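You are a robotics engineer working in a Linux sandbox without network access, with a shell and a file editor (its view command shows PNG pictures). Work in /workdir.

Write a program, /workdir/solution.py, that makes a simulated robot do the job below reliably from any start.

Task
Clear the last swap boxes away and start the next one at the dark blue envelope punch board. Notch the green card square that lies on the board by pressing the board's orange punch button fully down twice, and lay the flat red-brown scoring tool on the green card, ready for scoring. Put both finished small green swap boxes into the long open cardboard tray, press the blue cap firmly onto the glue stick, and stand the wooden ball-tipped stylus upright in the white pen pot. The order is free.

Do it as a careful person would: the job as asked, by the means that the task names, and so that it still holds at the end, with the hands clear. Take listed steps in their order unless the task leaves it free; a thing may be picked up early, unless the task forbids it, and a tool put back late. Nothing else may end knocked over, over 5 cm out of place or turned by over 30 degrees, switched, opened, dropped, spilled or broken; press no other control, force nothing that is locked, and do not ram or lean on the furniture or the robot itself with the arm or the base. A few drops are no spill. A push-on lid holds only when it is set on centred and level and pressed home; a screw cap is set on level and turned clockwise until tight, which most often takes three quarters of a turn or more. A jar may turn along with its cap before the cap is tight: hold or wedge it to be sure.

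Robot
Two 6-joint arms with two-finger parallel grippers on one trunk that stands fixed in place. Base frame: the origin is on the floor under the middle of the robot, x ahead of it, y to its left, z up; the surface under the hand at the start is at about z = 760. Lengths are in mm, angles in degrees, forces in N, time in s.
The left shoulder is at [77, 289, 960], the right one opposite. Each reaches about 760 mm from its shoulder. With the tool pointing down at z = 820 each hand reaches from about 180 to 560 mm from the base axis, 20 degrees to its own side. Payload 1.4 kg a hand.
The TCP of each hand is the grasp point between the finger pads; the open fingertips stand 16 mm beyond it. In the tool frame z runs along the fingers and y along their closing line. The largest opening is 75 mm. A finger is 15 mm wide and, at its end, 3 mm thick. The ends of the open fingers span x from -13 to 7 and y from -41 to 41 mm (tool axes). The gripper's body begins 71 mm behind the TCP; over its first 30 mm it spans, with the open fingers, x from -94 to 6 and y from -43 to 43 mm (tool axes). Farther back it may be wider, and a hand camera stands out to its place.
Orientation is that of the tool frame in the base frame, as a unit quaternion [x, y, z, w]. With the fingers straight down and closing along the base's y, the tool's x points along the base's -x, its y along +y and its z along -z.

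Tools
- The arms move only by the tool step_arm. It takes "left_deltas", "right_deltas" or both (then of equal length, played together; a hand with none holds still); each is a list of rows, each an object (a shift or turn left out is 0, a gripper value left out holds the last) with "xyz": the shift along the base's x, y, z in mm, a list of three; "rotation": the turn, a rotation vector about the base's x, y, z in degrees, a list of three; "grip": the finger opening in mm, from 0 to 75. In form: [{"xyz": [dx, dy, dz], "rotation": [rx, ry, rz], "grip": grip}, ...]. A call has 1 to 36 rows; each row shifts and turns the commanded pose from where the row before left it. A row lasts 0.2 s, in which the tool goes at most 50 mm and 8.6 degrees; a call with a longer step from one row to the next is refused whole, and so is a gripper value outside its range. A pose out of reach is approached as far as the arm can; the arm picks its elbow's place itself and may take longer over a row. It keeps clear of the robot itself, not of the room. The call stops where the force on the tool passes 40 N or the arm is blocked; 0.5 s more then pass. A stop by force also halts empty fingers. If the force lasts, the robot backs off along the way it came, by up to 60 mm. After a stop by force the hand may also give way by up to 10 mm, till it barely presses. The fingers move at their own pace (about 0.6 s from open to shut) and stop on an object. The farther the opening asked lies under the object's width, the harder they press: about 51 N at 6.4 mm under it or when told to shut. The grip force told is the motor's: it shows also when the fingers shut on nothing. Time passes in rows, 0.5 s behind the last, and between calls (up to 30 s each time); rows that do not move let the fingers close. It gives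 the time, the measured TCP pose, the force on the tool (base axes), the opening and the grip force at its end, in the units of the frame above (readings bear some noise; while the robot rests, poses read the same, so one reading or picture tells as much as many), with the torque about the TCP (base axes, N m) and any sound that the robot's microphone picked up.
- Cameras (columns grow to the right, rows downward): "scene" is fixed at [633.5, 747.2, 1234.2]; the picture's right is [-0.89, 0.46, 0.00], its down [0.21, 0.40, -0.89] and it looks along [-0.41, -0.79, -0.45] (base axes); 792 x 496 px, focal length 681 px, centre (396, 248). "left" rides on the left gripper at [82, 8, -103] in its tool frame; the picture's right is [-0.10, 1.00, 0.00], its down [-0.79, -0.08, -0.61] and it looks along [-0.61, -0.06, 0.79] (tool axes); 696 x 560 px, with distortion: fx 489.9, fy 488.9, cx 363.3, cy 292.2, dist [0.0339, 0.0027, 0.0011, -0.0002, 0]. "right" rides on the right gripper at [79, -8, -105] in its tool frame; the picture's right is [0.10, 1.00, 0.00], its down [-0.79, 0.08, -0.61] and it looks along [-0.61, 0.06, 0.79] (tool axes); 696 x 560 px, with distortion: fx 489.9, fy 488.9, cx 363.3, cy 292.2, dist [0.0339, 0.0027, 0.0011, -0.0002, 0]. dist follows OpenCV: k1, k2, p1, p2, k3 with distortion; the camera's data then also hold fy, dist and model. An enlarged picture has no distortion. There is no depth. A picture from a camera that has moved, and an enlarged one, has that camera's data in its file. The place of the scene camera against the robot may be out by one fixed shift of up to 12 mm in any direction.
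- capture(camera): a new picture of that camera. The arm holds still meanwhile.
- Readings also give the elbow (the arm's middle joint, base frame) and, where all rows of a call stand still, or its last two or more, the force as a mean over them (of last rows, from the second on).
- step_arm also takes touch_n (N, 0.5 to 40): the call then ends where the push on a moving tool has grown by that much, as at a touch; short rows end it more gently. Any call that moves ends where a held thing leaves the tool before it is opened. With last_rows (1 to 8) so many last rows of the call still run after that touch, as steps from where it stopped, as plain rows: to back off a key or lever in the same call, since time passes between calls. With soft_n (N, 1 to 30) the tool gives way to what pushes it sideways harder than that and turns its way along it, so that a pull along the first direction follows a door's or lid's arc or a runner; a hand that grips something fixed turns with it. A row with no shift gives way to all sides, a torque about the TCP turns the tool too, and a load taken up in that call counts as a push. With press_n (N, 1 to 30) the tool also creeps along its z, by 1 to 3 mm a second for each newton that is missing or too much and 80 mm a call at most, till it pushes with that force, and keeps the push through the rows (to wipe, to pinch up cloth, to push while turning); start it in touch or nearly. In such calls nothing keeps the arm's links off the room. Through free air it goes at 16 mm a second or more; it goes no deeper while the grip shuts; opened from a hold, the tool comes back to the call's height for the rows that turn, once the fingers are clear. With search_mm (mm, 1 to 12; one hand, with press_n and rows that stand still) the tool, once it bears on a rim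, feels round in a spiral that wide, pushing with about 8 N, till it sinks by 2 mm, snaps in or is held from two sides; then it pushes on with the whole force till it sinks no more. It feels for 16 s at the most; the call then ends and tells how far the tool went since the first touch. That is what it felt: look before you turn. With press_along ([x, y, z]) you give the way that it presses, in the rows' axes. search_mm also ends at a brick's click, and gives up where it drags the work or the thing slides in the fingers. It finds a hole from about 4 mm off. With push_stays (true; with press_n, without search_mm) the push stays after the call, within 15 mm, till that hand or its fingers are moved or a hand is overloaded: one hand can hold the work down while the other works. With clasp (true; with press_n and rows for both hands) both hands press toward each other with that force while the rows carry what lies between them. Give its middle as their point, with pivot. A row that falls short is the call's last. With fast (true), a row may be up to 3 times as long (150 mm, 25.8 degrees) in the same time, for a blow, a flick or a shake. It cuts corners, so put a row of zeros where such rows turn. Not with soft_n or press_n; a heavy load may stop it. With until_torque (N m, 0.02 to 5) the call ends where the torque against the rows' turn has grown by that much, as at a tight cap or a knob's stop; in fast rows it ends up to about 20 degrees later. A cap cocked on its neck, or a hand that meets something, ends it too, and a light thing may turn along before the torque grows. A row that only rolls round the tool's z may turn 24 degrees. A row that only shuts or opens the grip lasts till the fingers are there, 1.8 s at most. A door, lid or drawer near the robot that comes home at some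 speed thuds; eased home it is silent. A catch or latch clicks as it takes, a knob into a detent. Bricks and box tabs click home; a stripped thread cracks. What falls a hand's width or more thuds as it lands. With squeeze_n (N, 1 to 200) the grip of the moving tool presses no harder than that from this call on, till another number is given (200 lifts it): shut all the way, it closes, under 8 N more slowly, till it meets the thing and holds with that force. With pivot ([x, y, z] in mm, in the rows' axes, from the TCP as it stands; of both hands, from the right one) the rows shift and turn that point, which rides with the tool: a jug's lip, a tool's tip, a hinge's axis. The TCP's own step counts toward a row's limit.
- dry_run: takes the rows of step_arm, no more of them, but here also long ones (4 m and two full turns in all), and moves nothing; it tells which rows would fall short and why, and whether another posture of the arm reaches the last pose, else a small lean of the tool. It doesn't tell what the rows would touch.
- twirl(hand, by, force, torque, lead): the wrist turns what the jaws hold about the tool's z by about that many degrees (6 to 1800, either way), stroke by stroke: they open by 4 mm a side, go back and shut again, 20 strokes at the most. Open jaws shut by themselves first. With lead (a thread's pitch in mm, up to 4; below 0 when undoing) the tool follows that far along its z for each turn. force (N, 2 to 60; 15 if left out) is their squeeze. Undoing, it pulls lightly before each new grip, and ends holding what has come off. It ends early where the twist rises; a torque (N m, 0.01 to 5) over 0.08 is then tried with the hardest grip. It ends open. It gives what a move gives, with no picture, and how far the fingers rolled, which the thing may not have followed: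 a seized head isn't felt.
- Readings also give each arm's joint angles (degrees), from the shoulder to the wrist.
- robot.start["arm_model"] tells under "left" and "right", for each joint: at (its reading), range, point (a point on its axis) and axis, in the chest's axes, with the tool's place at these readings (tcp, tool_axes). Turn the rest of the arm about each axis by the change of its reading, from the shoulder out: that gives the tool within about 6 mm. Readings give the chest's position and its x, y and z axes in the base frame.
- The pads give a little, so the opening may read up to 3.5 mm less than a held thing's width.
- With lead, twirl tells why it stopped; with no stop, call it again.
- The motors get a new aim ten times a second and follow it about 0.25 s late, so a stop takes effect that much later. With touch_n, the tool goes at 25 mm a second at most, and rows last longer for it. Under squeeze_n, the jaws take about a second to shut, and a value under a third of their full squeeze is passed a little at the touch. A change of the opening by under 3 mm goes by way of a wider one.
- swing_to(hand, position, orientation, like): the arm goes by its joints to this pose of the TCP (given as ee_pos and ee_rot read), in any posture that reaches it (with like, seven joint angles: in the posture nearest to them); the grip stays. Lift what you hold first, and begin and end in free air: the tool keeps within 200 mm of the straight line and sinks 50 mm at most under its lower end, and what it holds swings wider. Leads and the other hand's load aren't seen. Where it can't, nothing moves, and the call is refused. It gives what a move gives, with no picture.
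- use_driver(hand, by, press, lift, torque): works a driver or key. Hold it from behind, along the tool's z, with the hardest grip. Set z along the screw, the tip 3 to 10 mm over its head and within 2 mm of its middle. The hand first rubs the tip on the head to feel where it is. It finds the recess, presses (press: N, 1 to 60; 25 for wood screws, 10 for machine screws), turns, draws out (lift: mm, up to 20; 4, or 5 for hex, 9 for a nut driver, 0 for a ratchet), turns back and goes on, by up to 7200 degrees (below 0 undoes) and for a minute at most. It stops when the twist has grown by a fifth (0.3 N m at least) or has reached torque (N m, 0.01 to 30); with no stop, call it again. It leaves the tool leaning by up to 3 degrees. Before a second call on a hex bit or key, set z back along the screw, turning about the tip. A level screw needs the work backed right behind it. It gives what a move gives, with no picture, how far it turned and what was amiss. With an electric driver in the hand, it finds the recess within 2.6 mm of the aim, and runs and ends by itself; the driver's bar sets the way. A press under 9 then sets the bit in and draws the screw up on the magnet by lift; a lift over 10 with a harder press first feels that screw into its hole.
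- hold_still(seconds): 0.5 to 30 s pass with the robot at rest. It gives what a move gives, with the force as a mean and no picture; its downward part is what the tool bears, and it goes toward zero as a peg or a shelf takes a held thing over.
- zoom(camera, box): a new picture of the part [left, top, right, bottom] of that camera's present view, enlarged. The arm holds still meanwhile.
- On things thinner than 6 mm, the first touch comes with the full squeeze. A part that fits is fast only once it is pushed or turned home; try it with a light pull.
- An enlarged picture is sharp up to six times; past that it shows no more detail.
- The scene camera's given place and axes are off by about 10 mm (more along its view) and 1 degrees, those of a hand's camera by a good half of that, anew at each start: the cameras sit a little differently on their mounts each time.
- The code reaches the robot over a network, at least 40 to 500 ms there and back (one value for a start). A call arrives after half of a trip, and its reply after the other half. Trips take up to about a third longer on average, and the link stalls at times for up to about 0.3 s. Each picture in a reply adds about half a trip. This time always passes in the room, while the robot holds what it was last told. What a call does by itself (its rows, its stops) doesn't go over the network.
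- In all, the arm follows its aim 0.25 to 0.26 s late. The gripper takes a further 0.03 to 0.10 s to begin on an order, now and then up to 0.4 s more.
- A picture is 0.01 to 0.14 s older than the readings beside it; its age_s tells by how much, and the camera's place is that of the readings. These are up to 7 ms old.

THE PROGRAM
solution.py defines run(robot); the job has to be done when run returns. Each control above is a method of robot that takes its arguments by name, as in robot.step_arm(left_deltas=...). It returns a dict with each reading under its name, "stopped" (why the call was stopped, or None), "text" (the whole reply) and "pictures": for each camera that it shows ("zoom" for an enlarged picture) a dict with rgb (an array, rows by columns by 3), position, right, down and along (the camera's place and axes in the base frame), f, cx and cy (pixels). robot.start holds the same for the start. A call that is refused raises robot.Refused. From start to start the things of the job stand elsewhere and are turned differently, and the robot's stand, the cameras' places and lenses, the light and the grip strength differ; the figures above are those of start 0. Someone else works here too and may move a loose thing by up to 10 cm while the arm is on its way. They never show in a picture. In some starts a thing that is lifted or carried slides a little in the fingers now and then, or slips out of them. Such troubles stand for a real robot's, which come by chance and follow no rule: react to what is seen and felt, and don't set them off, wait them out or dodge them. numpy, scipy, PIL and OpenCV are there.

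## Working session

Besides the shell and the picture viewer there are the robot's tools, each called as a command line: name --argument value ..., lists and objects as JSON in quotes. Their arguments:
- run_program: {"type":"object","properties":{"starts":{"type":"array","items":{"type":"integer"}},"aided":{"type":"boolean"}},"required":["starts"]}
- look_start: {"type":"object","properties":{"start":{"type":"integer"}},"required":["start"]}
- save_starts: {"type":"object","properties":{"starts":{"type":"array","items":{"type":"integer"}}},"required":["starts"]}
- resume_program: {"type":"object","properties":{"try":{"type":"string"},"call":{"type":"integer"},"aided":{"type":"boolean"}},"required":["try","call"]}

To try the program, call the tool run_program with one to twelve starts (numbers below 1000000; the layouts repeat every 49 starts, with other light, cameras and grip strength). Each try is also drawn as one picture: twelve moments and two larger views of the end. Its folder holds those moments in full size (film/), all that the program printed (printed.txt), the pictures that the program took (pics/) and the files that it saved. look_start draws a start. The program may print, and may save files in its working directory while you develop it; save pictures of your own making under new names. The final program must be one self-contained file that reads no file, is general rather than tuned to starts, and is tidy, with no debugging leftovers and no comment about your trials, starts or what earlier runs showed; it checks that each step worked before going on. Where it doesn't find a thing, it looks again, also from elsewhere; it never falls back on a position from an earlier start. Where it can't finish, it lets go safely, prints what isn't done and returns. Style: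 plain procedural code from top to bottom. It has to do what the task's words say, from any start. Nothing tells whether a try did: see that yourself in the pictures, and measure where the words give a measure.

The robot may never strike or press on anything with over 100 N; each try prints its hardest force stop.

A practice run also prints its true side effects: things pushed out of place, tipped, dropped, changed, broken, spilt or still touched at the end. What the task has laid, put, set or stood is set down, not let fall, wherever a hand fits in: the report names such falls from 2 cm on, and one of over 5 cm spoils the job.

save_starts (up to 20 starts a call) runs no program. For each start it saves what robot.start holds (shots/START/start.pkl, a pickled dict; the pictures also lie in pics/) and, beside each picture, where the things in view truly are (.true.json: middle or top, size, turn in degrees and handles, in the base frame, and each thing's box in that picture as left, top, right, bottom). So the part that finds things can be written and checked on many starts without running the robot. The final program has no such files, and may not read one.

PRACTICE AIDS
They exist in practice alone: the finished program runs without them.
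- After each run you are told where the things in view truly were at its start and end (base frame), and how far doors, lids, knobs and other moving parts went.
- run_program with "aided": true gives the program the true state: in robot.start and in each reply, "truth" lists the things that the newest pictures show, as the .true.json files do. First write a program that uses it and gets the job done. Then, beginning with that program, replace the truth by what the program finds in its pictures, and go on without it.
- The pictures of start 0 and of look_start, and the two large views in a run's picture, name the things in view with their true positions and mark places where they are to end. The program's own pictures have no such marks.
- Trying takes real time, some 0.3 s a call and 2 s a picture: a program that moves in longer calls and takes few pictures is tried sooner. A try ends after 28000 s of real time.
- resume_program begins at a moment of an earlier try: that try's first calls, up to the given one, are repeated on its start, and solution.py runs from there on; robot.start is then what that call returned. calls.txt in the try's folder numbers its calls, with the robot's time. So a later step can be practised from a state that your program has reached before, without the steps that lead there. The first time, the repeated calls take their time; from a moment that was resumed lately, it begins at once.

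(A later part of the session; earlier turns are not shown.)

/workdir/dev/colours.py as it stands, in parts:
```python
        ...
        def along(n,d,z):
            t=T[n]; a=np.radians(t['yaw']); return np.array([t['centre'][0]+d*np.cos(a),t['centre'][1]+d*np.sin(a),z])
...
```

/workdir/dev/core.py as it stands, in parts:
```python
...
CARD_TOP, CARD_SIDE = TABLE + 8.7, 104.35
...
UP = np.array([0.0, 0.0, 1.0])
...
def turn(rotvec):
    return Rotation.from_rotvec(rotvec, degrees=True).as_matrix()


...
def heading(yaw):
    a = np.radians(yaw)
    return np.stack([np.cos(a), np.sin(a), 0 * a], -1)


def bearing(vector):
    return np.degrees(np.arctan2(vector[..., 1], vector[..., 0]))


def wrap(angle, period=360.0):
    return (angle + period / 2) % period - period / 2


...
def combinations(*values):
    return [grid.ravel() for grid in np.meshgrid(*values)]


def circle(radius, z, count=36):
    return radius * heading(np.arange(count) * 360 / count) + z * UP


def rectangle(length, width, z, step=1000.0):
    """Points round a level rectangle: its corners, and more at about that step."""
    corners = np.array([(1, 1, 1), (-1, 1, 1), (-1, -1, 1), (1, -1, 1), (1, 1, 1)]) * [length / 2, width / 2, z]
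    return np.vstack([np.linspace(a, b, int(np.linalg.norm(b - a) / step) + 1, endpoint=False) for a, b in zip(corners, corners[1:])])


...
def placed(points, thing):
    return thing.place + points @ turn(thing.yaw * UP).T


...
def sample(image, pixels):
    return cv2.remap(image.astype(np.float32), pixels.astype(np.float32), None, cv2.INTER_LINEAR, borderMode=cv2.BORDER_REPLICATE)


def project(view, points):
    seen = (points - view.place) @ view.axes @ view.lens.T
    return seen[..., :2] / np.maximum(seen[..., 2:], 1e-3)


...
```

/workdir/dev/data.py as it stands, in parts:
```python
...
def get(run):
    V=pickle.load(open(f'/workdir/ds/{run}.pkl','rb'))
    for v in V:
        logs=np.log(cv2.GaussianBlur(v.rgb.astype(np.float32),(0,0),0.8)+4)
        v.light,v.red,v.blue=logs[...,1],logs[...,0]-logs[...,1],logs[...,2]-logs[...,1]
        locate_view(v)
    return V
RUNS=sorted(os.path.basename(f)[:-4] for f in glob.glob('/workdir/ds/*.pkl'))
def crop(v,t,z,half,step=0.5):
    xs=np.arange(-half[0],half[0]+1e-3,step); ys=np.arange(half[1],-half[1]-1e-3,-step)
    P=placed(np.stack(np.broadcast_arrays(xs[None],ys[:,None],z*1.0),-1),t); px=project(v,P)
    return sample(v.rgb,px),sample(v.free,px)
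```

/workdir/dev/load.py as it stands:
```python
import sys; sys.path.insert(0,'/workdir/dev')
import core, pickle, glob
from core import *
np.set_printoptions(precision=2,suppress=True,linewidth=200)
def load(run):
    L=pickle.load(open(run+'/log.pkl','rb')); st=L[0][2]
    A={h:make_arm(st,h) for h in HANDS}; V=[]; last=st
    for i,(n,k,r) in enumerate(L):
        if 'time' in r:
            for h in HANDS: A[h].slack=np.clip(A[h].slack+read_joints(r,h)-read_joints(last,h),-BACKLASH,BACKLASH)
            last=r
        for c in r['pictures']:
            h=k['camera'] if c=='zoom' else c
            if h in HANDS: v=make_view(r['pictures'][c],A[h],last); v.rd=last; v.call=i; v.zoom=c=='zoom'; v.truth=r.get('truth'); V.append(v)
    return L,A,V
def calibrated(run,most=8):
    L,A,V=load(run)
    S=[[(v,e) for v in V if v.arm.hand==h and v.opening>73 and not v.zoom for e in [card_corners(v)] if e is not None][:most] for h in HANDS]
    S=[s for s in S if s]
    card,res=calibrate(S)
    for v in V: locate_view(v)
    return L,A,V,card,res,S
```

View /tmp/m.png

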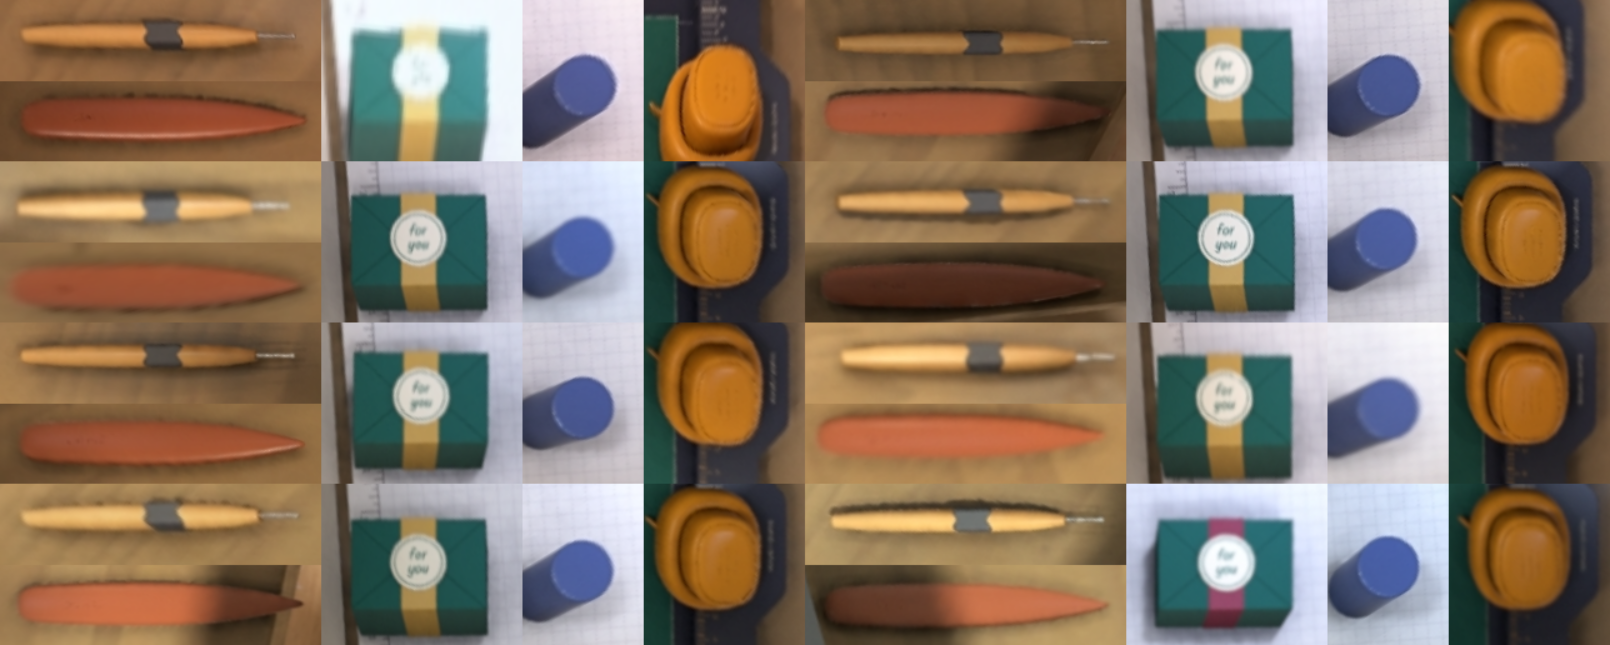

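```bash
cd /workdir; cat > /tmp/c.py <<'E'
import sys; sys.path.insert(0,'/workdir/dev')
from data import *
from collections import defaultdict
P={'card':{'card':[(0,0,0),(-25,25,0),(-25,-25,0)],'board':[(0,90,0),(0,-90,0),(-20,100,0)]},'button':{'button':[(0,0,23.8),(3,5,23.8)]},
'box':{'teal':[(18,0,19),(-18,0,19),(18,8,19)],'label':[(7,3,19),(-7,3,19),(0,-6,19)]},'cap':{'captop':[(0,0,28)],'capside':[(0,0,0)],'pad':[(30,25,0),(-20,30,0)]},
'tool':{'tool':[(-30,0,5),(0,0,5),(20,0,5)],'table':[(0,25,0),(0,-25,0)]},'stylus':{'wood':[(-30,0,4.5),(-20,0,4.5),(22,0,4.5)],'band':[(2,0,4.5)]},'tray':{'floor':[(0,0,4),(10,40,4),(-10,-40,4)]}}
D=defaultdict(list)
for run in RUNS:
    for v in get(run):
        for n,t in v.things:
            if n in('stylus','cap','tool') and t.place[2]>770 or t.t.get('tilt',0)>5: continue
            for c,pts in P.get(n,{}).items():
                if n=='card': t.yaw=0
                px=project(v,placed(np.array(pts,float),t))[None]
                if sample(v.free,px).min()>0.9 and np.linalg.norm(v.place-t.place)<480: D[c].append([np.median(sample(x,px)) for x in (v.red,v.blue,v.light)])
for c,l in D.items():
    l=np.array(l); print('%8s'%c,len(l),*[np.percentile(l[:,i],[2,10,50,90,98]) for i in range(3)])
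E
python3 /tmp/c.py; cat > /tmp/b.py <<'E'
import sys; sys.path.insert(0,'/workdir/dev')
from data import *
ims=[]
for run in ['030_start4','030_start9','030_start14','030_start21','030_start33','029_start38']:
    V=get(run); 
    for n,z,half in (('stick',40,50),('pot',50,75),('tray',14,125)):
        c=[(v,t) for v in V[18:44] for m,t in v.things if m==n and sample(v.free,project(v,t.place+z*UP)[None,None])[0,0]>0.5]
        for v,t in (c[0],c[-1]):
            p=project(v,t.place+z*UP); h=490*half/np.linalg.norm(v.place-t.place-z*UP)
            g=np.stack(np.meshgrid(np.linspace(-h,h,200),np.linspace(-h,h,200)),-1)+p
            ims.append(sample(v.rgb,g))
M=np.vstack([np.hstack(ims[i:i+6]) for i in range(0,36,6)])
cv2.imwrite('/tmp/m.png',M[...,::-1].astype(np.uint8))
E
python3 /tmp/b.py
```

```text
  button 473 [0.3 0.4 0.5 0.5 0.5] [-1.4 -1.3 -1.1 -0.8 -0.6] [4.4 4.6 4.8 5.1 5.1]
    tool 160 [0.4 0.5 0.6 0.7 0.7] [-0.5 -0.5 -0.4 -0.3 -0.2] [3.9 4.2 4.5 4.7 4.9]
   table 169 [-0.8 -0.8  0.2  0.3  0.3] [-0.5 -0.4 -0.4 -0.1 -0.1] [4.  4.3 4.6 5.  5.1]
    card 408 [-0.8 -0.8 -0.8  0.4  0.6] [-0.4 -0.3 -0.1 -0.1 -0.1] [4.1 4.2 4.4 4.7 4.7]
  captop 96 [-0.2 -0.2 -0.1 -0.1  0.1] [-0.1  0.4  0.5  0.5  0.5] [4.3 4.5 4.6 5.  5.1]
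 capside 123 [-0.2 -0.1 -0.1 -0.   0.1] [-0.1  0.3  0.4  0.4  0.5] [3.7 4.  4.2 4.5 5. ]
     pad 125 [-0.  -0.   0.   0.   0.1] [-0.   0.   0.   0.1  0.1] [5.1 5.2 5.4 5.5 5.6]
    teal 264 [-0.9 -0.9 -0.8 -0.7 -0.7] [-0.2 -0.2 -0.   0.1  0.1] [3.8 4.2 4.7 5.  5.1]
   label 298 [-0.1 -0.   0.   0.1  0.1] [-0.2 -0.1 -0.   0.   0. ] [4.7 5.1 5.4 5.6 5.6]
   board 297 [-0.1 -0.   0.   0.1  0.1] [0.  0.1 0.2 0.2 0.3] [3.8 3.9 4.1 4.3 4.4]
   floor 71 [0.1 0.2 0.2 0.3 0.3] [-0.5 -0.5 -0.4 -0.3 -0.2] [4.4 4.5 4.9 5.2 5.3]
    wood 73 [0.1 0.2 0.3 0.4 0.4] [-0.6 -0.6 -0.5 -0.4 -0.1] [4.4 4.7 5.  5.3 5.4]
    band 88 [-0.   0.   0.1  0.3  0.3] [-0.4 -0.3 -0.1 -0.  -0. ] [3.8 4.2 4.5 4.9 5.1]
```

View /tmp/m.png

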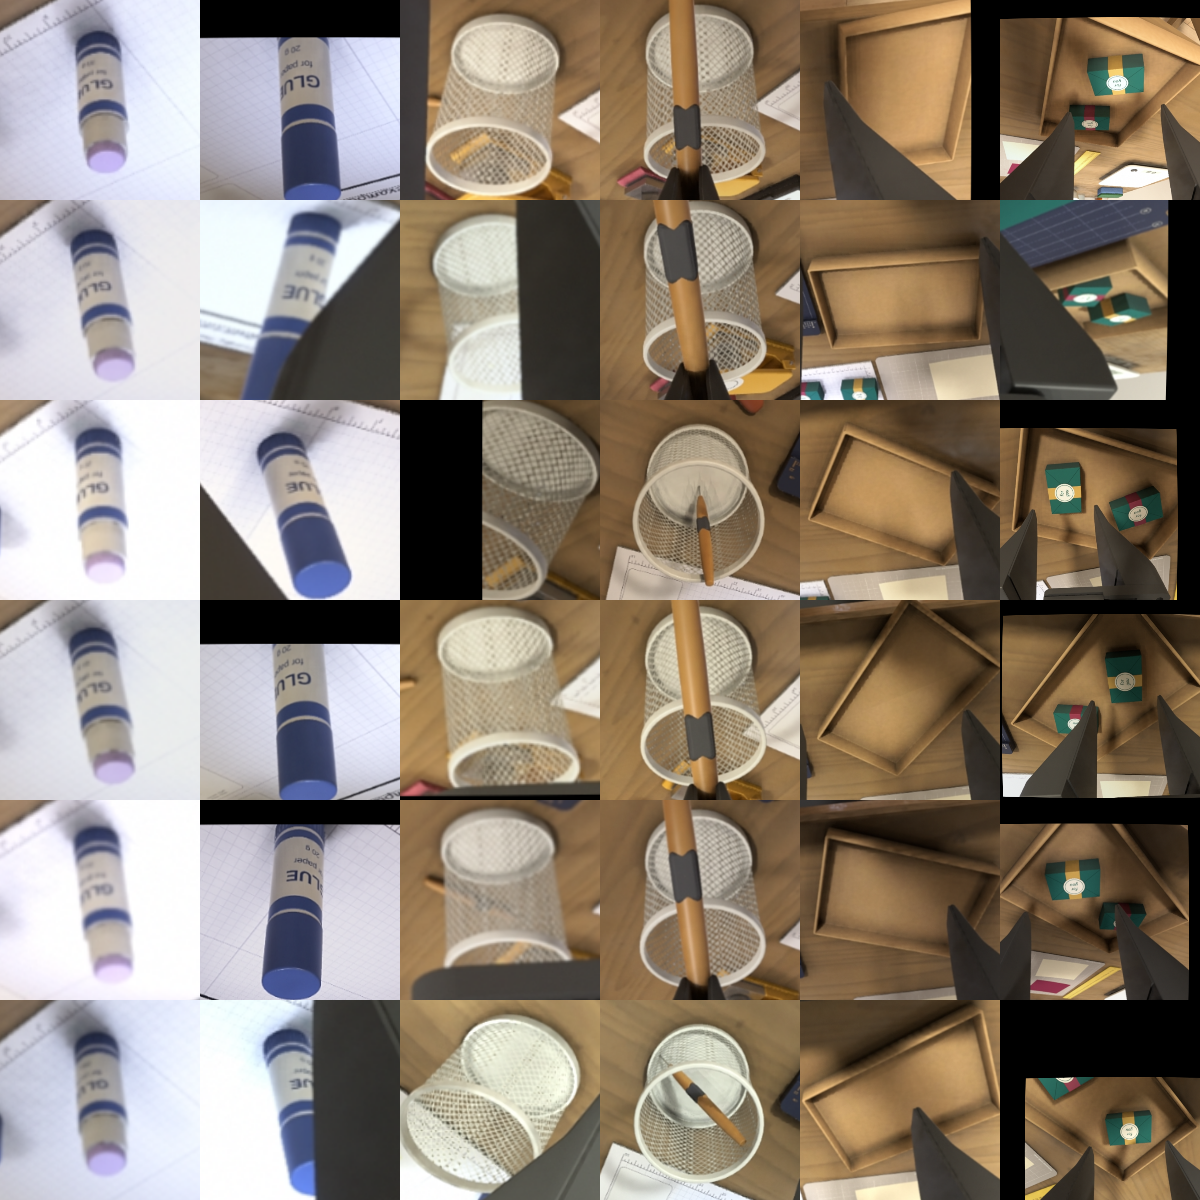

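```bash
cd /workdir; cat > /tmp/b.py <<'E'
import sys; sys.path.insert(0,'/workdir/dev')
from data import *
from collections import defaultdict
S=defaultdict(list)
for run in RUNS[6:13]:
    for v in get(run)[18:]:
        T=dict(v.things)
        for n,t in v.things:
            if np.linalg.norm(v.place-t.place)>420 or t.t.get('tilt',0)>3: continue
            u=heading(bearing(v.place-t.place))
            if n=='stick' and 'cap' in T and T['cap'].place[2]<770:
                px=project(v,t.place+12*u+np.arange(-6,90,1.)[:,None]*UP)[None]
                if sample(v.free,px).min()>.9: S['stick'].append(sample(v.blue,px)[0])
            if n=='pot':
                for z in (2,6,96):
                    for sgn in (1,-1):
                        px=project(v,t.place+sgn*np.cross(UP,u)*np.arange(30,48,1.)[:,None]+z*UP)[None]
                        if sample(v.free,px).min()>.9: S['pot%d'%z].append(sample(v.blue-v.red,px)[0])
            if n=='button':
                for k,d in (('bx',heading(0)),('by',heading(90))):
                    px=project(v,t.place+d*np.arange(-30,31,2.)[:,None]+23.8*UP)[None]
                    if sample(v.free,px).min()>.9 and (v.place-t.place)@(-d)>-60: S[k].append(sample(v.blue,px)[0])
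np.set_printoptions(precision=2,linewidth=250)
for k,l in S.items():
    m=np.median(l,0); x={'stick':np.arange(-6,90),'bx':np.arange(-30,31,2),'by':np.arange(-30,31,2)}.get(k,np.arange(30,48))
    print(k,len(l),' '.join('%d:%.2f'%(a,b) for a,b in zip(x,m)))
V=get('030_start9'); print([t.t for n,t in V[20].things+V[21].things if n in('button','card')][:2])
E
python3 /tmp/b.py
```

```text
bx 62 -30:-0.19 -28:-0.41 -26:-0.96 -24:-1.14 -22:-1.23 -20:-1.32 -18:-1.52 -16:-1.47 -14:-1.25 -12:-1.27 -10:-1.25 -8:-1.25 -6:-1.23 -4:-1.22 -2:-1.20 0:-1.20 2:-1.22 4:-1.22 6:-1.23 8:-1.21 10:-1.10 12:-0.78 14:-0.32 16:0.07 18:0.10 20:0.09 22:0.07 24:-0.04 26:-0.24 28:-0.26 30:-0.28
stick 30 -6:0.08 -5:0.08 -4:0.08 -3:0.08 -2:0.09 -1:0.10 0:0.17 1:0.30 2:0.39 3:0.42 4:0.43 5:0.42 6:0.43 7:0.42 8:0.41 9:0.39 10:0.28 11:0.22 12:0.15 13:0.24 14:0.36 15:0.40 16:0.39 17:0.17 18:0.04 19:-0.02 20:-0.04 21:-0.04 22:-0.04 23:-0.04 24:-0.04 25:-0.05 26:-0.05 27:-0.05 28:-0.05 29:-0.04 30:-0.03 31:-0.02 32:-0.01 33:-0.02 34:-0.05 35:-0.04 36:-0.04 37:-0.03 38:0.01 39:0.02 40:0.03 41:0.02 42:-0.00 43:-0.00 44:-0.06 45:-0.07 46:-0.07 47:-0.07 48:-0.07 49:-0.07 50:-0.05 51:0.02 52:0.24 53:0.41 54:0.44 55:0.44 56:0.43 57:0.42 58:0.23 59:0.04 60:-0.03 61:-0.08 62:-0.09 63:-0.10 64:-0.10 65:-0.10 66:-0.10 67:-0.10 68:-0.10 69:-0.10 70:-0.11 71:-0.10 72:-0.10 73:-0.10 74:-0.10 75:-0.10 76:-0.07 77:0.00 78:0.13 79:0.15 80:0.18 81:0.21 82:0.22 83:0.23 84:0.24 85:0.24 86:0.24 87:0.22 88:0.14 89:0.03
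pot2 133 30:-0.14 31:-0.14 32:-0.14 33:-0.14 34:-0.15 35:-0.15 36:-0.15 37:-0.15 38:-0.14 39:-0.16 40:-0.16 41:-0.20 42:-0.32 43:-0.50 44:-0.57 45:-0.59 46:-0.61 47:-0.61
pot6 133 30:-0.14 31:-0.14 32:-0.14 33:-0.14 34:-0.14 35:-0.15 36:-0.15 37:-0.15 38:-0.15 39:-0.15 40:-0.16 41:-0.20 42:-0.30 43:-0.53 44:-0.58 45:-0.59 46:-0.61 47:-0.61
pot96 91 30:-0.37 31:-0.36 32:-0.37 33:-0.36 34:-0.33 35:-0.33 36:-0.29 37:-0.23 38:-0.18 39:-0.16 40:-0.17 41:-0.21 42:-0.32 43:-0.54 44:-0.59 45:-0.61 46:-0.61 47:-0.61
by 27 -30:-1.07 -28:-1.08 -26:-1.21 -24:-1.74 -22:-1.51 -20:-1.18 -18:-1.04 -16:-1.03 -14:-1.17 -12:-1.27 -10:-1.27 -8:-1.26 -6:-1.27 -4:-1.27 -2:-1.29 0:-1.29 2:-1.29 4:-1.29 6:-1.28 8:-1.25 10:-1.21 12:-1.10 14:-0.75 16:-0.26 18:0.05 20:0.11 22:0.09 24:0.09 26:0.10 28:0.10 30:0.06
[{'name': 'orange punch button', 'centre': [399.0, 50.0, 787.0], 'moves': 'slides', 'axis': [0.0, 0.0, -1.0], 'now': -0.0, 'shut_open': [0.0, 8.0]}, {'name': 'card square', 'centre': [335.0, 50.0, 768.0], 'corners': [[388.0, -3.0, 769.0], [388.0, 102.0, 769.0], [283.0, 102.0, 769.0], [283.0, -3.0, 769.0]], 'top_z': 769.0}]
```

```bash
cd /workdir; cp dev/sight.py dev/sight_c4.py; cat > dev/sight.py <<'E'
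from core import *

# ---------------------------------------------------------------- finding things in pictures


def ramp(values, low, high):
    return np.clip((values - low) / (high - low), 0, 1)


TONES = {
    "light": lambda view: 3 * view.light,
    "green": lambda view: ramp(view.red, -0.2, -0.6),
    "blue": lambda view: ramp(view.blue, 0.18, 0.38),
    "orange": lambda view: ramp(view.blue, -0.5, -0.9) * ramp(view.red, 0.15, 0.3),
    "rust": lambda view: ramp(view.red, 0.34, 0.54) * ramp(view.blue, -0.8, -0.62),
    "wood": lambda view: ramp(view.red - view.blue, 0.3, 0.5) * ramp(view.red - view.blue, 1.15, 0.95) * ramp(view.red, 0.55, 0.45),
    "grey": lambda view: ramp(np.abs(view.red) + np.abs(view.blue), 0.55, 0.25),
    "white": lambda view: ramp(np.abs(view.red) + np.abs(view.blue), 0.55, 0.2) * ramp(view.light, 4.3, 4.7),
}
PATCH, EDGE, LINE = range(3)


def outline(points):
    """Probes x, y, z and inward heading round an anticlockwise outline."""
    return np.column_stack([points, bearing(np.roll(points, -1, 0) - np.roll(points, 1, 0)) + 90])


def rings(radius, *heights, count=20):
    return np.vstack([outline(circle(radius, z, count)) for z in heights])


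def frames(length, width, step, *heights):
    return np.vstack([outline(rectangle(length, width, z, step)) for z in heights])


def spindle(along, half_widths, z):
    """Probes round a shape that is symmetric about its long axis."""
    x = np.r_[np.arange(along[0], along[-1], 5.0), along[-1]]
    side = np.column_stack([x, -np.interp(x, along, half_widths), z + 0 * x])
    return outline(np.vstack([side, side[::-1] * [1, -1, 1]]))


def spots(x, y, z):
    return np.column_stack(combinations(x, y, z, 0.0))


def shape(period, least, *traits):
    """What a thing looks like: the turn after which it looks the same, the least score that counts, and its traits.

    A trait is a tone, whether that fills a PATCH, ends at an EDGE or changes along a LINE, and probes for where.
    """
    radius = max(np.hypot(*probes[:, :2].T).max() for _, _, probes in traits)
    return SimpleNamespace(period=period, least=least, traits=traits, radius=radius)


SHAPES = {
    "card": shape(90, 0.2, ("green", EDGE, frames(CARD_SIDE, CARD_SIDE, 12, 0)), ("green", PATCH, spots([-35, 0, 35], [-35, 0, 35], 0))),
    "button": shape(0, 0.2, ("orange", EDGE, np.vstack([rings(13.5, 24), rings(22.5, 10)])), ("orange", PATCH, rings(8, 24, count=8))),
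    "tray": shape(180, 0.2, ("light", LINE, np.vstack([frames(200, 130, 14, 28), frames(194, 124, 14, 28)])),
                  ("wood", PATCH, frames(180, 110, 60, 4))),
    "pot": shape(0, 0.2, ("white", EDGE, rings(41, 96, count=32)), ("white", EDGE, rings(41, 2, count=32))),
    "stick": shape(0, 0.2, ("blue", EDGE, rings(12, 0)), ("blue", EDGE, rings(12, 52)), ("grey", PATCH, rings(12, 28, count=8))),
    "cap": shape(0, 0.2, ("blue", EDGE, rings(12.7, 0, 28)), ("blue", PATCH, rings(8, 4, 28, count=8))),
    "box": shape(180, 0.2, ("green", EDGE, frames(54, 36, 6, 0, 19)), ("green", PATCH, spots([-22, -15, 15, 22], [-12, 0, 12], 19)),
                 ("white", EDGE, rings(11, 19))),
    "tool": shape(360, 0.2, ("rust", EDGE, spindle([-56, -48, 0, 30, 56], [4, 7.5, 9, 6.5, 1], 3)),
                  ("rust", PATCH, spots(np.arange(-50, 41, 10), 0, 5))),
    "stylus": shape(360, 0.2, ("light", EDGE, spindle([-54, -30, -5], [2.5, 4, 4.5], 4.5)),
                    ("light", EDGE, spindle([9, 24, 38], [4.5, 4.5, 2.5], 4.5)),
                    ("grey", PATCH, spots([-2, 2, 6], [-2, 2], 4.5)), ("wood", PATCH, spots([-48, -36, -24, -12, 15, 24, 33], 0, 4.5))),
}


def chart(views, tone, form, grid, step):
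    """A tone as the views show it on a level grid; for edges and lines, its slope as a complex number."""
    total, weight = 0.0, 0.05
    for view in views:
        pixels = project(view, grid).astype(np.float32)
        free, values = sample(view.free, pixels), sample(TONES[tone](view), pixels)
        if form != PATCH:
            blur = 0.9 + 0.6 * step
            rise_x, rise_y = np.gradient(cv2.GaussianBlur(values, (0, 0), blur / step), step)
            values = 5 * blur * (rise_x + 1j * rise_y)
            values = (values / np.sqrt(1 + np.abs(values) ** 2)) ** form
            free = ramp(cv2.GaussianBlur(free, (0, 0), blur / step), 0.9, 1)
        total, weight = total + values * free, weight + free
    return total / np.maximum(weight, 1)


def match(views, look, middle, reach, yaws, step):
    """How well a shape fits the views at each yaw and each place within reach of a middle; gives scores and places."""
    count, rim = (np.broadcast_to(reach, 2) / step).astype(int), int(look.radius / step) + 3
    grid = np.stack(np.meshgrid(*[np.arange(-n - rim, n + rim + 1) for n in count], 0, indexing="ij"), -1)[:, :, 0] * step + middle
    scores = np.ones((len(yaws), *(2 * count + 1)), np.float32)
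    for tone, form, probes in look.traits:
        charts = {z: chart(views, tone, form, grid + z * UP, step).astype(np.complex64) for z in np.unique(probes[:, 2])}
        for score, yaw in zip(scores, yaws):
            cells = (probes[:, :3] @ turn(yaw * UP).T / step).round().astype(int)[:, :2] + rim
            turns = np.exp(-1j * form * np.radians(probes[:, 3] + yaw)).astype(np.complex64) / len(probes)
            fit = sum(charts[z][i:i + score.shape[0], j:j + score.shape[1]] * spin for (i, j), z, spin in zip(cells, probes[:, 2], turns))
            score *= np.maximum(fit.real, 0.001) ** (1 / len(look.traits))
    return scores, grid[rim:-rim, rim:-rim]


def best_match(views, look, middle, reach, yaws, step, taken=()):
    scores, places = match(views, look, middle, reach, yaws, step)
    for place, radius in taken:
        scores[:, np.linalg.norm((places - place)[..., :2], axis=-1) < radius] = 0
    turned, *cell = np.unravel_index(scores.argmax(), scores.shape)
    return SimpleNamespace(place=places[tuple(cell)], yaw=yaws[turned], score=scores.max())
E
cat > dev/t_match.py <<'E'
import sys; sys.path.insert(0,'/workdir/dev')
from data import *
from sight import *
import time
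names=sys.argv[1].split(',')
for run in RUNS[int(sys.argv[2])::int(sys.argv[3])]:
    V=get(run)[18:28]; out=[]
    for n in names:
        T=[t for v in V for m,t in v.things if m==n]
        if not T: continue
        t=T[0]; look=SHAPES[n]; t0=time.time()
        dy=np.degrees(5/look.radius); yaws=np.arange(0,look.period or 1,dy)
        sc,pl=match(V,look,np.array([430,0,t.place[2]]),(260,620),yaws,2.0); b=sc.max(0)
        near=np.min([np.linalg.norm((pl-x.place)[...,:2],axis=-1) for x in T],0)
        i=np.unravel_index(np.where(near<6,b,0).argmax(),b.shape); j=np.unravel_index(np.where(near>(14 if n!='tray' else 30),b,0).argmax(),b.shape)
        t=min(T,key=lambda x:np.linalg.norm(x.place-pl[i]))
        y=yaws[sc[:,i[0],i[1]].argmax()]
        f=best_match(V,look,pl[i],4,y+(np.linspace(-dy,dy,9) if look.period else np.zeros(1)),0.5)
        out.append('%s %.2f/%.2f@(%d,%d) f%.2f e(%.1f %.1f %.0f) %.0fs'%(n,b[i],b[j],*(pl[j]-t.place)[:2],f.score,*(f.place-t.place)[:2],wrap(f.yaw-t.yaw,look.period or 1e-9),time.time()-t0))
    print(run[2:].replace('_start','_'),*out,sep=' | ')
E
(python3 dev/t_match.py card,button,tray,pot,stick 0 3 > /tmp/p1.txt & python3 dev/t_match.py cap,box,tool,stylus 0 3 > /tmp/p2.txt; wait); cat /tmp/p1.txt /tmp/p2.txt
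```

```text
6_1 | card 0.85/0.58@(-14,0) f0.82 e(0.9 0.1 0) 2s | button 0.68/0.40@(-14,0) f0.58 e(-0.1 -0.4 0) 1s | tray 0.65/0.51@(-26,-14) f0.67 e(-0.1 2.6 0) 5s | pot 0.36/0.18@(166,559) f0.38 e(1.4 -0.4 0) 1s | stick 0.47/0.24@(109,349) f0.49 e(1.9 0.1 0) 1s
9_28 | card 0.83/0.57@(-14,0) f0.78 e(0.7 0.4 0) 1s | button 0.67/0.38@(-14,0) f0.56 e(-0.3 -1.6 0) 1s | tray 0.72/0.50@(-29,9) f0.71 e(2.2 -0.1 0) 5s | pot 0.51/0.17@(263,613) f0.46 e(1.7 -0.6 0) 1s | stick 0.46/0.22@(107,348) f0.45 e(1.7 -0.6 0) 1s
9_38 | card 0.85/0.59@(-14,0) f0.82 e(0.2 0.1 0) 2s | button 0.68/0.42@(195,-338) f0.58 e(-0.3 -0.4 0) 1s | tray 0.68/0.54@(-26,-13) f0.67 e(1.2 0.1 0) 5s | pot 0.41/0.15@(-13,-3) f0.38 e(0.2 -0.9 0) 1s | stick 0.46/0.27@(55,-505) f0.50 e(0.7 -0.4 0) 1s
0_21 | card 0.85/0.58@(-14,0) f0.81 e(0.6 0.6 0) 2s | button 0.68/0.40@(-14,0) f0.59 e(-0.4 -1.9 0) 1s | tray 0.69/0.48@(-24,19) f0.69 e(2.1 1.6 -0) 5s | pot 0.38/0.19@(166,558) f0.36 e(1.1 -1.4 0) 1s | stick 0.47/0.26@(-32,-521) f0.47 e(1.6 -0.9 0) 1s
0_34 | card 0.85/0.59@(-14,0) f0.81 e(-0.1 0.5 0) 2s | button 0.67/0.50@(195,-313) f0.57 e(-1.6 3.0 0) 1s | tray 0.65/0.52@(-43,-41) f0.71 e(1.4 1.0 1) 5s | pot 0.53/0.17@(244,555) f0.48 e(-0.1 1.0 0) 1s | stick 0.54/0.24@(-14,-2) f0.54 e(0.4 0.5 0) 1s
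6_1 | cap 0.69/0.54@(106,436) f0.61 e(1.4 -0.9 0) 1s | box 0.63/0.20@(7,37) f0.56 e(0.9 1.1 0) 3s | tool 0.85/0.78@(-10,11) f0.86 e(1.4 -1.4 -0) 3s | stylus 0.76/0.74@(-158,588) f0.78 e(3.9 -4.4 1) 4s
9_28 | cap 0.67/0.52@(102,435) f0.55 e(1.2 -0.6 0) 1s | box 0.59/0.18@(15,0) f0.52 e(1.2 0.9 0) 3s | tool 0.85/0.77@(3,-15) f0.78 e(2.7 -3.1 0) 3s | stylus 0.71/0.64@(-194,-70) f0.72 e(2.2 -4.1 -0) 4s
9_38 | cap 0.73/0.49@(132,433) f0.63 e(0.7 -0.4 0) 1s | box 0.63/0.21@(-4,-33) f0.55 e(1.2 0.6 0) 3s | tool 0.77/0.72@(-14,3) f0.76 e(-0.3 -0.4 0) 3s | stylus 0.78/0.55@(-65,278) f0.82 e(0.2 -1.9 -0) 4s
0_21 | cap 0.71/0.52@(106,435) f0.61 e(0.6 -1.4 0) 1s | box 0.60/0.18@(7,-51) f0.53 e(1.1 0.6 0) 3s | tool 0.83/0.76@(15,2) f0.81 e(0.6 -0.9 1) 3s | stylus 0.82/0.80@(-190,-93) f0.83 e(1.1 -2.4 1) 4s
0_34 | cap 0.74/0.51@(106,434) f0.66 e(-0.1 1.0 0) 1s | box 0.61/0.22@(0,39) f0.53 e(0.9 0.5 0) 3s | tool 0.80/0.73@(0,15) f0.80 e(-1.1 1.5 0) 3s | stylus 0.67/0.79@(-253,552) f0.71 e(1.9 2.5 1) 4s
```

```bash
cd /workdir; python3 - <<'E'
p='dev/sight.py'; s=open(p).read()
s=s.replace('''    "blue": lambda view: ramp(view.blue, 0.18, 0.38),''','''    "blue": lambda view: ramp(view.blue, 0.18, 0.38) * ramp(view.red, 0.25, 0.1),''')
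s=s.replace('''def spots(x, y, z):
    return np.column_stack(combinations(x, y, z, 0.0))''','''def spots(x, y, z, inward=0.0):
    return np.column_stack(combinations(x, y, z, inward))''')
s=s.replace('''                    ("grey", PATCH, spots([-2, 2, 6], [-2, 2], 4.5)), ("wood", PATCH, spots([-48, -36, -24, -12, 15, 24, 33], 0, 4.5))),''','''                    ("wood", EDGE, spots(-4.5, [-2, 0, 2], 4.5, 180.0)), ("wood", EDGE, spots(8.5, [-2, 0, 2], 4.5)),
                    ("wood", PATCH, spots([-48, -36, -24, -12, 15, 24, 33], 0, 4.5))),''')
open(p,'w').write(s)
p='dev/t_match.py'; s=open(p).read()
s=s.replace("np.where(near>(14 if n!='tray' else 30),b,0)","np.where(near>{'tray':45,'tool':70,'card':80}.get(n,16),b,0)")
s=s.replace("        out.append(","        flip=sc[np.abs(wrap(yaws-t.yaw))>90][:,near<16].max() if look.period==360 else 0\n        out.append(('flip%.2f '%flip)*(flip>0)+")
open(p,'w').write(s)
E
(python3 dev/t_match.py stylus,cap,tool 0 2 > /tmp/p1.txt & python3 dev/t_match.py stylus,tray,pot 1 2 > /tmp/p2.txt; wait); cat /tmp/p1.txt /tmp/p2.txt
```

```text
Traceback (most recent call last):
  File "/workdir/dev/t_match.py", line 20, in <module>
    out.append(('flip%.2f '%flip)*(flip>0)+'%s %.2f/%.2f@(%d,%d) f%.2f e(%.1f %.1f %.0f) %.0fs'%(n,b[i],b[j],*(pl[j]-t.place)[:2],f.score,*(f.place-t.place)[:2],wrap(f.yaw-t.yaw,look.period or 1e-9),time.time()-t0))
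               ~~~~~~~~~~~~~~~~~~^^~~~~~~~
TypeError: can't multiply sequence by non-int of type 'numpy.bool'
Traceback (most recent call last):
  File "/workdir/dev/t_match.py", line 20, in <module>
    out.append(('flip%.2f '%flip)*(flip>0)+'%s %.2f/%.2f@(%d,%d) f%.2f e(%.1f %.1f %.0f) %.0fs'%(n,b[i],b[j],*(pl[j]-t.place)[:2],f.score,*(f.place-t.place)[:2],wrap(f.yaw-t.yaw,look.period or 1e-9),time.time()-t0))
               ~~~~~~~~~~~~~~~~~~^^~~~~~~~
TypeError: can't multiply sequence by non-int of type 'numpy.bool'
```

```bash
cd /workdir; sed -i 's/\*(flip>0)+/*int(flip>0)+/' dev/t_match.py; (python3 dev/t_match.py stylus,cap,tool 0 2 > /tmp/p1.txt & python3 dev/t_match.py stylus,tray,pot 1 2 > /tmp/p2.txt; wait); cat /tmp/p1.txt /tmp/p2.txt | sed 's/ [0-9]*s//g'
```

```text
6_1 | flip0.67tylus 0.70/0.64@(-158,586) f0.67 e(3.9 -4.4 1) | cap 0.69/0.24@(14,6) f0.61 e(1.4 -0.9 0) | flip0.82 tool 0.85/0.60@(331,579) f0.86 e(1.4 -1.4 -0)
9_27 | flip0.69tylus 0.75/0.48@(189,-210) f0.68 e(4.5 -1.4 -0) | cap 0.68/0.34@(69,-430) f0.58 e(1.0 -0.4 0) | flip0.82 tool 0.87/0.47@(271,-182) f0.87 e(1.5 -0.9 -0)
9_31 | flip0.60tylus 0.61/0.38@(179,-160) f0.59 e(-3.4 -0.5 2) | cap 0.74/0.39@(34,-447) f0.65 e(-0.4 -0.5 0) | flip0.75 tool 0.80/0.61@(419,581) f0.72 e(-5.4 0.5 -3)
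9_38 | flip0.69tylus 0.73/0.47@(414,-345) f0.72 e(0.2 -1.9 -0) | cap 0.73/0.42@(38,-444) f0.63 e(0.7 -0.4 0) | flip0.74 tool 0.77/0.60@(405,501) f0.76 e(-0.3 -0.4 0)
0_14 | flip0.75tylus 0.77/0.55@(-211,631) f0.80 e(2.5 -2.3 1) | cap 0.65/0.35@(37,-415) f0.56 e(1.5 -1.3 0) | flip0.82 tool 0.85/0.54@(305,578) f0.85 e(1.0 -0.3 -1)
0_27 | flip0.71tylus 0.74/0.46@(189,-211) f0.67 e(3.9 -1.7 -0) | cap 0.67/0.33@(71,-431) f0.58 e(0.9 0.3 0) | flip0.82 tool 0.86/0.41@(237,-181) f0.84 e(1.4 -1.2 -1)
0_34 | flip0.57tylus 0.57/0.58@(-255,630) f0.58 e(1.9 3.0 1) | cap 0.74/0.43@(70,-431) f0.66 e(-0.1 1.0 0) | flip0.73 tool 0.80/0.61@(479,543) f0.80 e(-1.1 1.5 0)
0_9 | flip0.65tylus 0.72/0.55@(-285,606) f0.72 e(4.1 -1.9 2) | cap 0.75/0.42@(-41,-427) f0.66 e(2.1 -0.4 0) | flip0.80 tool 0.82/0.60@(314,574) f0.83 e(2.1 -2.4 1)
6_3 | flip0.68tylus 0.73/0.44@(248,-230) f0.69 e(1.4 -1.0 -0) | tray 0.65/0.55@(-36,-157) f0.65 e(-0.1 1.0 0) | pot 0.40/0.17@(191,579) f0.42 e(0.9 0.0 0)
9_28 | flip0.66tylus 0.68/0.46@(-194,-70) f0.67 e(1.7 -3.6 -0) | tray 0.72/0.48@(248,-808) f0.71 e(2.2 -0.1 0) | pot 0.51/0.17@(263,613) f0.46 e(1.7 -0.6 0)
9_33 | flip0.48tylus 0.50/0.61@(-246,501) f0.52 e(4.6 -1.7 1) | tray 0.70/0.52@(-43,20) f0.71 e(1.6 2.3 0) | pot 0.43/0.16@(11,-11) f0.42 e(1.6 -1.2 0)
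9_6 | flip0.60tylus 0.51/0.49@(128,-154) f0.62 e(4.1 -5.8 0) | tray 0.76/0.55@(-31,36) f0.77 e(1.6 0.7 -0) | pot 0.33/0.16@(177,-238) f0.34 e(0.6 -1.3 0)
0_21 | flip0.68tylus 0.75/0.66@(-192,526) f0.74 e(1.1 -2.4 1) | tray 0.69/0.47@(-14,-520) f0.69 e(2.1 1.6 -0) | pot 0.38/0.19@(166,558) f0.36 e(1.1 -1.4 0)
0_33 | flip0.48tylus 0.51/0.60@(-246,499) f0.52 e(4.7 -1.7 1) | tray 0.69/0.52@(-13,-43) f0.72 e(1.2 0.8 0) | pot 0.41/0.15@(161,-23) f0.40 e(1.7 -0.7 0)
0_4 | flip0.57tylus 0.62/0.41@(179,-204) f0.58 e(2.7 -1.1 0) | tray 0.70/0.52@(58,6) f0.71 e(0.2 1.4 1) | pot 0.31/0.15@(164,568) f0.27 e(1.2 -2.1 0)
```

```bash
cd /workdir; cat > /tmp/b.py <<'E'
import sys; sys.path.insert(0,'/workdir/dev')
from data import *
from sight import *
rows=[]
look=SHAPES['stylus']
for run in ['029_start33','030_start34','030_start21','029_start6','026_start1','030_start14']:
    V=get(run)[18:28]; t=[t for v in V for m,t in v.things if m=='stylus'][0]
    yaws=np.arange(0,360,5.); ims=[]
    f=best_match(V,look,np.array([430,0,760.]),(260,620),yaws,2.0,[(t.place,30)])
    for x in (t,f):
        C=[crop(v,x,4.5,(64,16)) for v in V]; C=[(im,w) for im,w in C if w.mean()>0.3]
        row=[im*(0.4+0.6*w[...,None]) for im,w in C][:6]
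        rows.append(np.hstack(row+[row[0]*0]*(6-len(row))))
cv2.imwrite('/tmp/m.png',np.vstack(rows)[...,::-1].astype(np.uint8))
E
python3 /tmp/b.py
```

```text
(no output)
```

View /tmp/m.png

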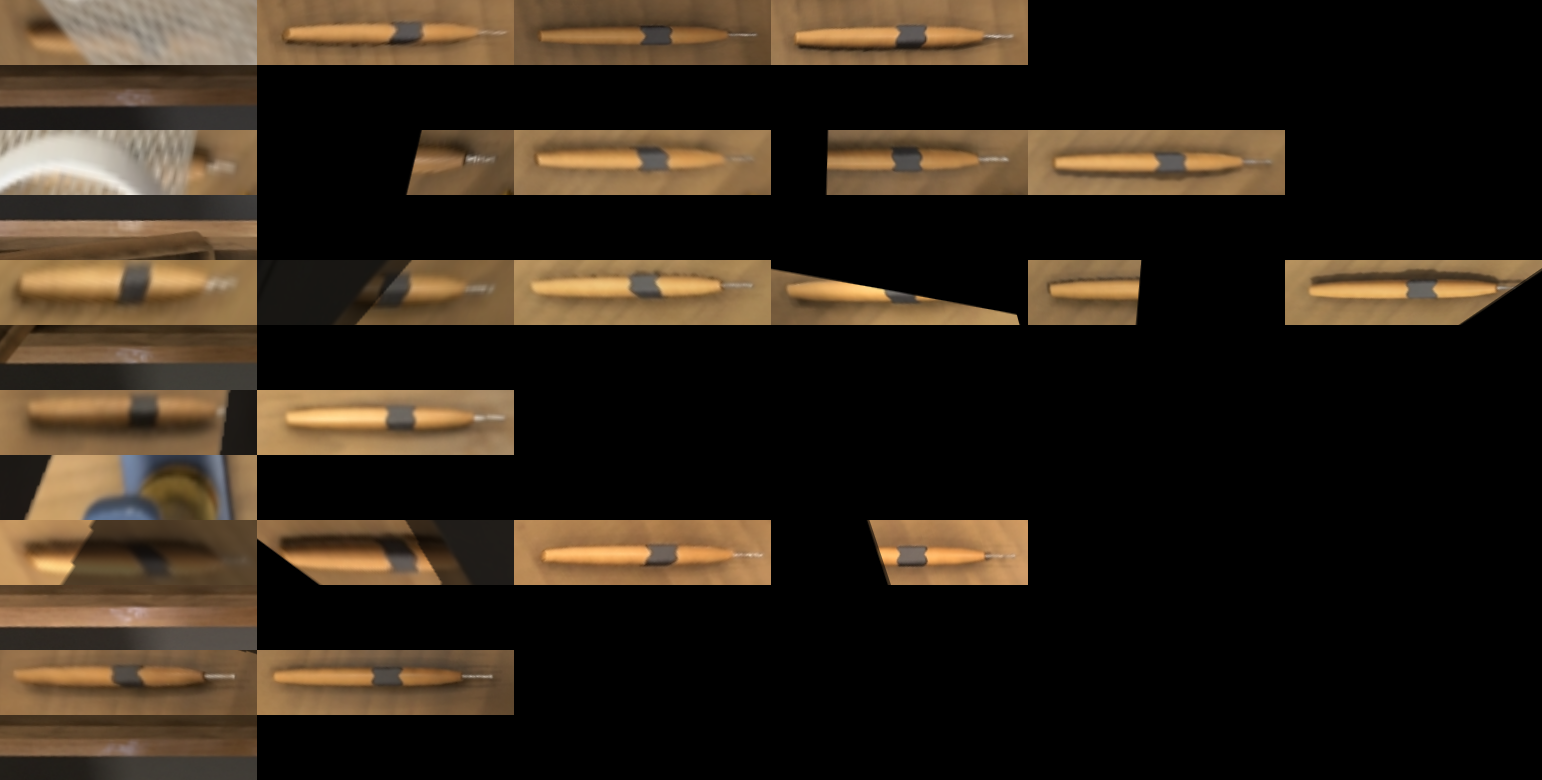

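```bash
cd /workdir; python3 - <<'E'
p='dev/sight.py'; s=open(p).read()
s=s.replace('''                    ("wood", EDGE, spots(-4.5, [-2, 0, 2], 4.5, 180.0)), ("wood", EDGE, spots(8.5, [-2, 0, 2], 4.5)),
''','''                    ("light", EDGE, spots(-4, [-2, 0, 2], 4.5, 180.0)), ("light", EDGE, spots(8, [-2, 0, 2], 4.5)),
                    ("light", EDGE, np.vstack([spots(-54, [-1, 1], 4.5), spots(38, [-1, 1], 4.5, 180.0)])),
                    ("grey", PATCH, spots([-1, 2, 5], [-2, 2], 4.5)),
''')
s=s.replace('''                  ("rust", PATCH, spots(np.arange(-50, 41, 10), 0, 5))),''','''                  ("rust", PATCH, spots(np.arange(-50, 41, 10), 0, 5)),
                  ("wood", PATCH, spots([-40, 0, 40], [-15, 15], 0))),''') if 0 else s
open(p,'w').write(s)
E
(python3 dev/t_match.py stylus 0 2 > /tmp/p1.txt & python3 dev/t_match.py stylus 1 2 > /tmp/p2.txt; wait); cat /tmp/p1.txt /tmp/p2.txt | cut -c1-80
```

```text
6_1 | flip0.44 stylus 0.59/0.54@(-78,492) f0.61 e(3.4 -4.4 1) 6s
9_27 | flip0.37 stylus 0.69/0.54@(-100,451) f0.64 e(4.0 -0.9 -0) 6s
9_31 | flip0.53 stylus 0.53/0.49@(343,-178) f0.58 e(-3.4 -1.0 2) 6s
9_38 | flip0.64 stylus 0.67/0.48@(-69,440) f0.72 e(0.2 -0.9 -0) 6s
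0_14 | flip0.66 stylus 0.68/0.52@(-133,499) f0.75 e(2.5 -2.3 -1) 6s
0_27 | flip0.36 stylus 0.68/0.54@(-100,450) f0.64 e(3.9 -1.7 -0) 6s
0_34 | flip0.47 stylus 0.53/0.53@(-177,460) f0.54 e(1.9 2.5 -0) 6s
0_9 | flip0.49 stylus 0.56/0.48@(-205,508) f0.60 e(4.6 -2.4 2) 5s
6_3 | flip0.52 stylus 0.67/0.53@(-55,427) f0.62 e(1.9 -1.0 -0) 6s
9_28 | flip0.42 stylus 0.60/0.49@(-114,451) f0.61 e(1.7 -3.6 -0) 6s
9_33 | flip0.45 stylus 0.47/0.50@(-168,403) f0.48 e(4.1 -1.7 1) 6s
9_6 | flip0.43 stylus 0.26/0.53@(-175,511) f0.25 e(-3.4 -5.8 -18) 6s
0_21 | flip0.47 stylus 0.68/0.50@(-112,436) f0.70 e(1.1 -1.9 1) 6s
0_33 | flip0.45 stylus 0.46/0.52@(-168,403) f0.49 e(4.2 -1.7 1) 5s
0_4 | flip0.30 stylus 0.55/0.51@(-154,417) f0.55 e(1.7 -1.6 -1) 6s
```

```bash
cd /workdir; cat > /tmp/b.py <<'E'
import sys; sys.path.insert(0,'/workdir/dev')
from data import *
from sight import *
rows=[]
look=SHAPES['stylus']
for run in ['029_start33','030_start34','029_start31','029_start6','030_start14']:
    V=get(run)[18:28]; t=[t for v in V for m,t in v.things if m=='stylus'][0]
    yaws=np.arange(0,360,5.); ims=[]
    f=best_match(V,look,np.array([430,0,760.]),(260,620),yaws,2.0,[(t.place,30)])
    t=best_match(V,look,t.place,8,t.yaw+np.arange(-4,5,2.),1.0)
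    for x in (t,f):
        print(run,x.place,'%.2f'%x.score,*['%.2f'%match(V,SimpleNamespace(radius=look.radius,traits=[tr]),x.place,0,[x.yaw],2.0)[0].max() for tr in look.traits])
        C=[crop(v,x,4.5,(64,16)) for v in V]; C=[(im,w) for im,w in C if w.mean()>0.3]
        row=[im*(0.4+0.6*w[...,None]) for im,w in C][:5]
        rows.append(np.hstack(row+[row[0]*0]*(5-len(row))))
cv2.imwrite('/tmp/m.png',np.vstack(rows)[...,::-1].astype(np.uint8))
E
python3 /tmp/b.py
```

```text
029_start33 [ 440.9 -225.3  760. ] 0.50 0.58 0.36 0.51 0.39 0.23 0.89 0.79
029_start33 [268. 180. 760.] 0.50 0.52 0.24 0.46 0.87 0.46 0.77 0.42
030_start34 [ 443.6 -278.   760. ] 0.55 0.68 0.53 0.72 0.58 0.11 0.96 0.78
030_start34 [264. 180. 760.] 0.52 0.55 0.22 0.68 0.92 0.41 0.84 0.42
029_start31 [ 326.9 -321.   760. ] 0.58 0.53 0.31 0.71 0.79 0.17 0.94 0.97
029_start31 [ 674. -498.  760.] 0.49 0.38 0.27 0.57 0.75 0.49 0.82 0.41
029_start6 [ 480.9 -385.2  760. ] 0.49 0.45 0.39 0.50 0.70 0.23 0.88 0.98
029_start6 [300. 134. 760.] 0.54 0.11 0.50 0.86 0.89 0.62 0.83 0.56
030_start14 [ 402.  -367.7  760. ] 0.74 0.76 0.78 0.86 0.69 0.33 0.97 0.98
030_start14 [266. 134. 760.] 0.52 0.53 0.21 0.60 0.94 0.43 0.91 0.42
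```

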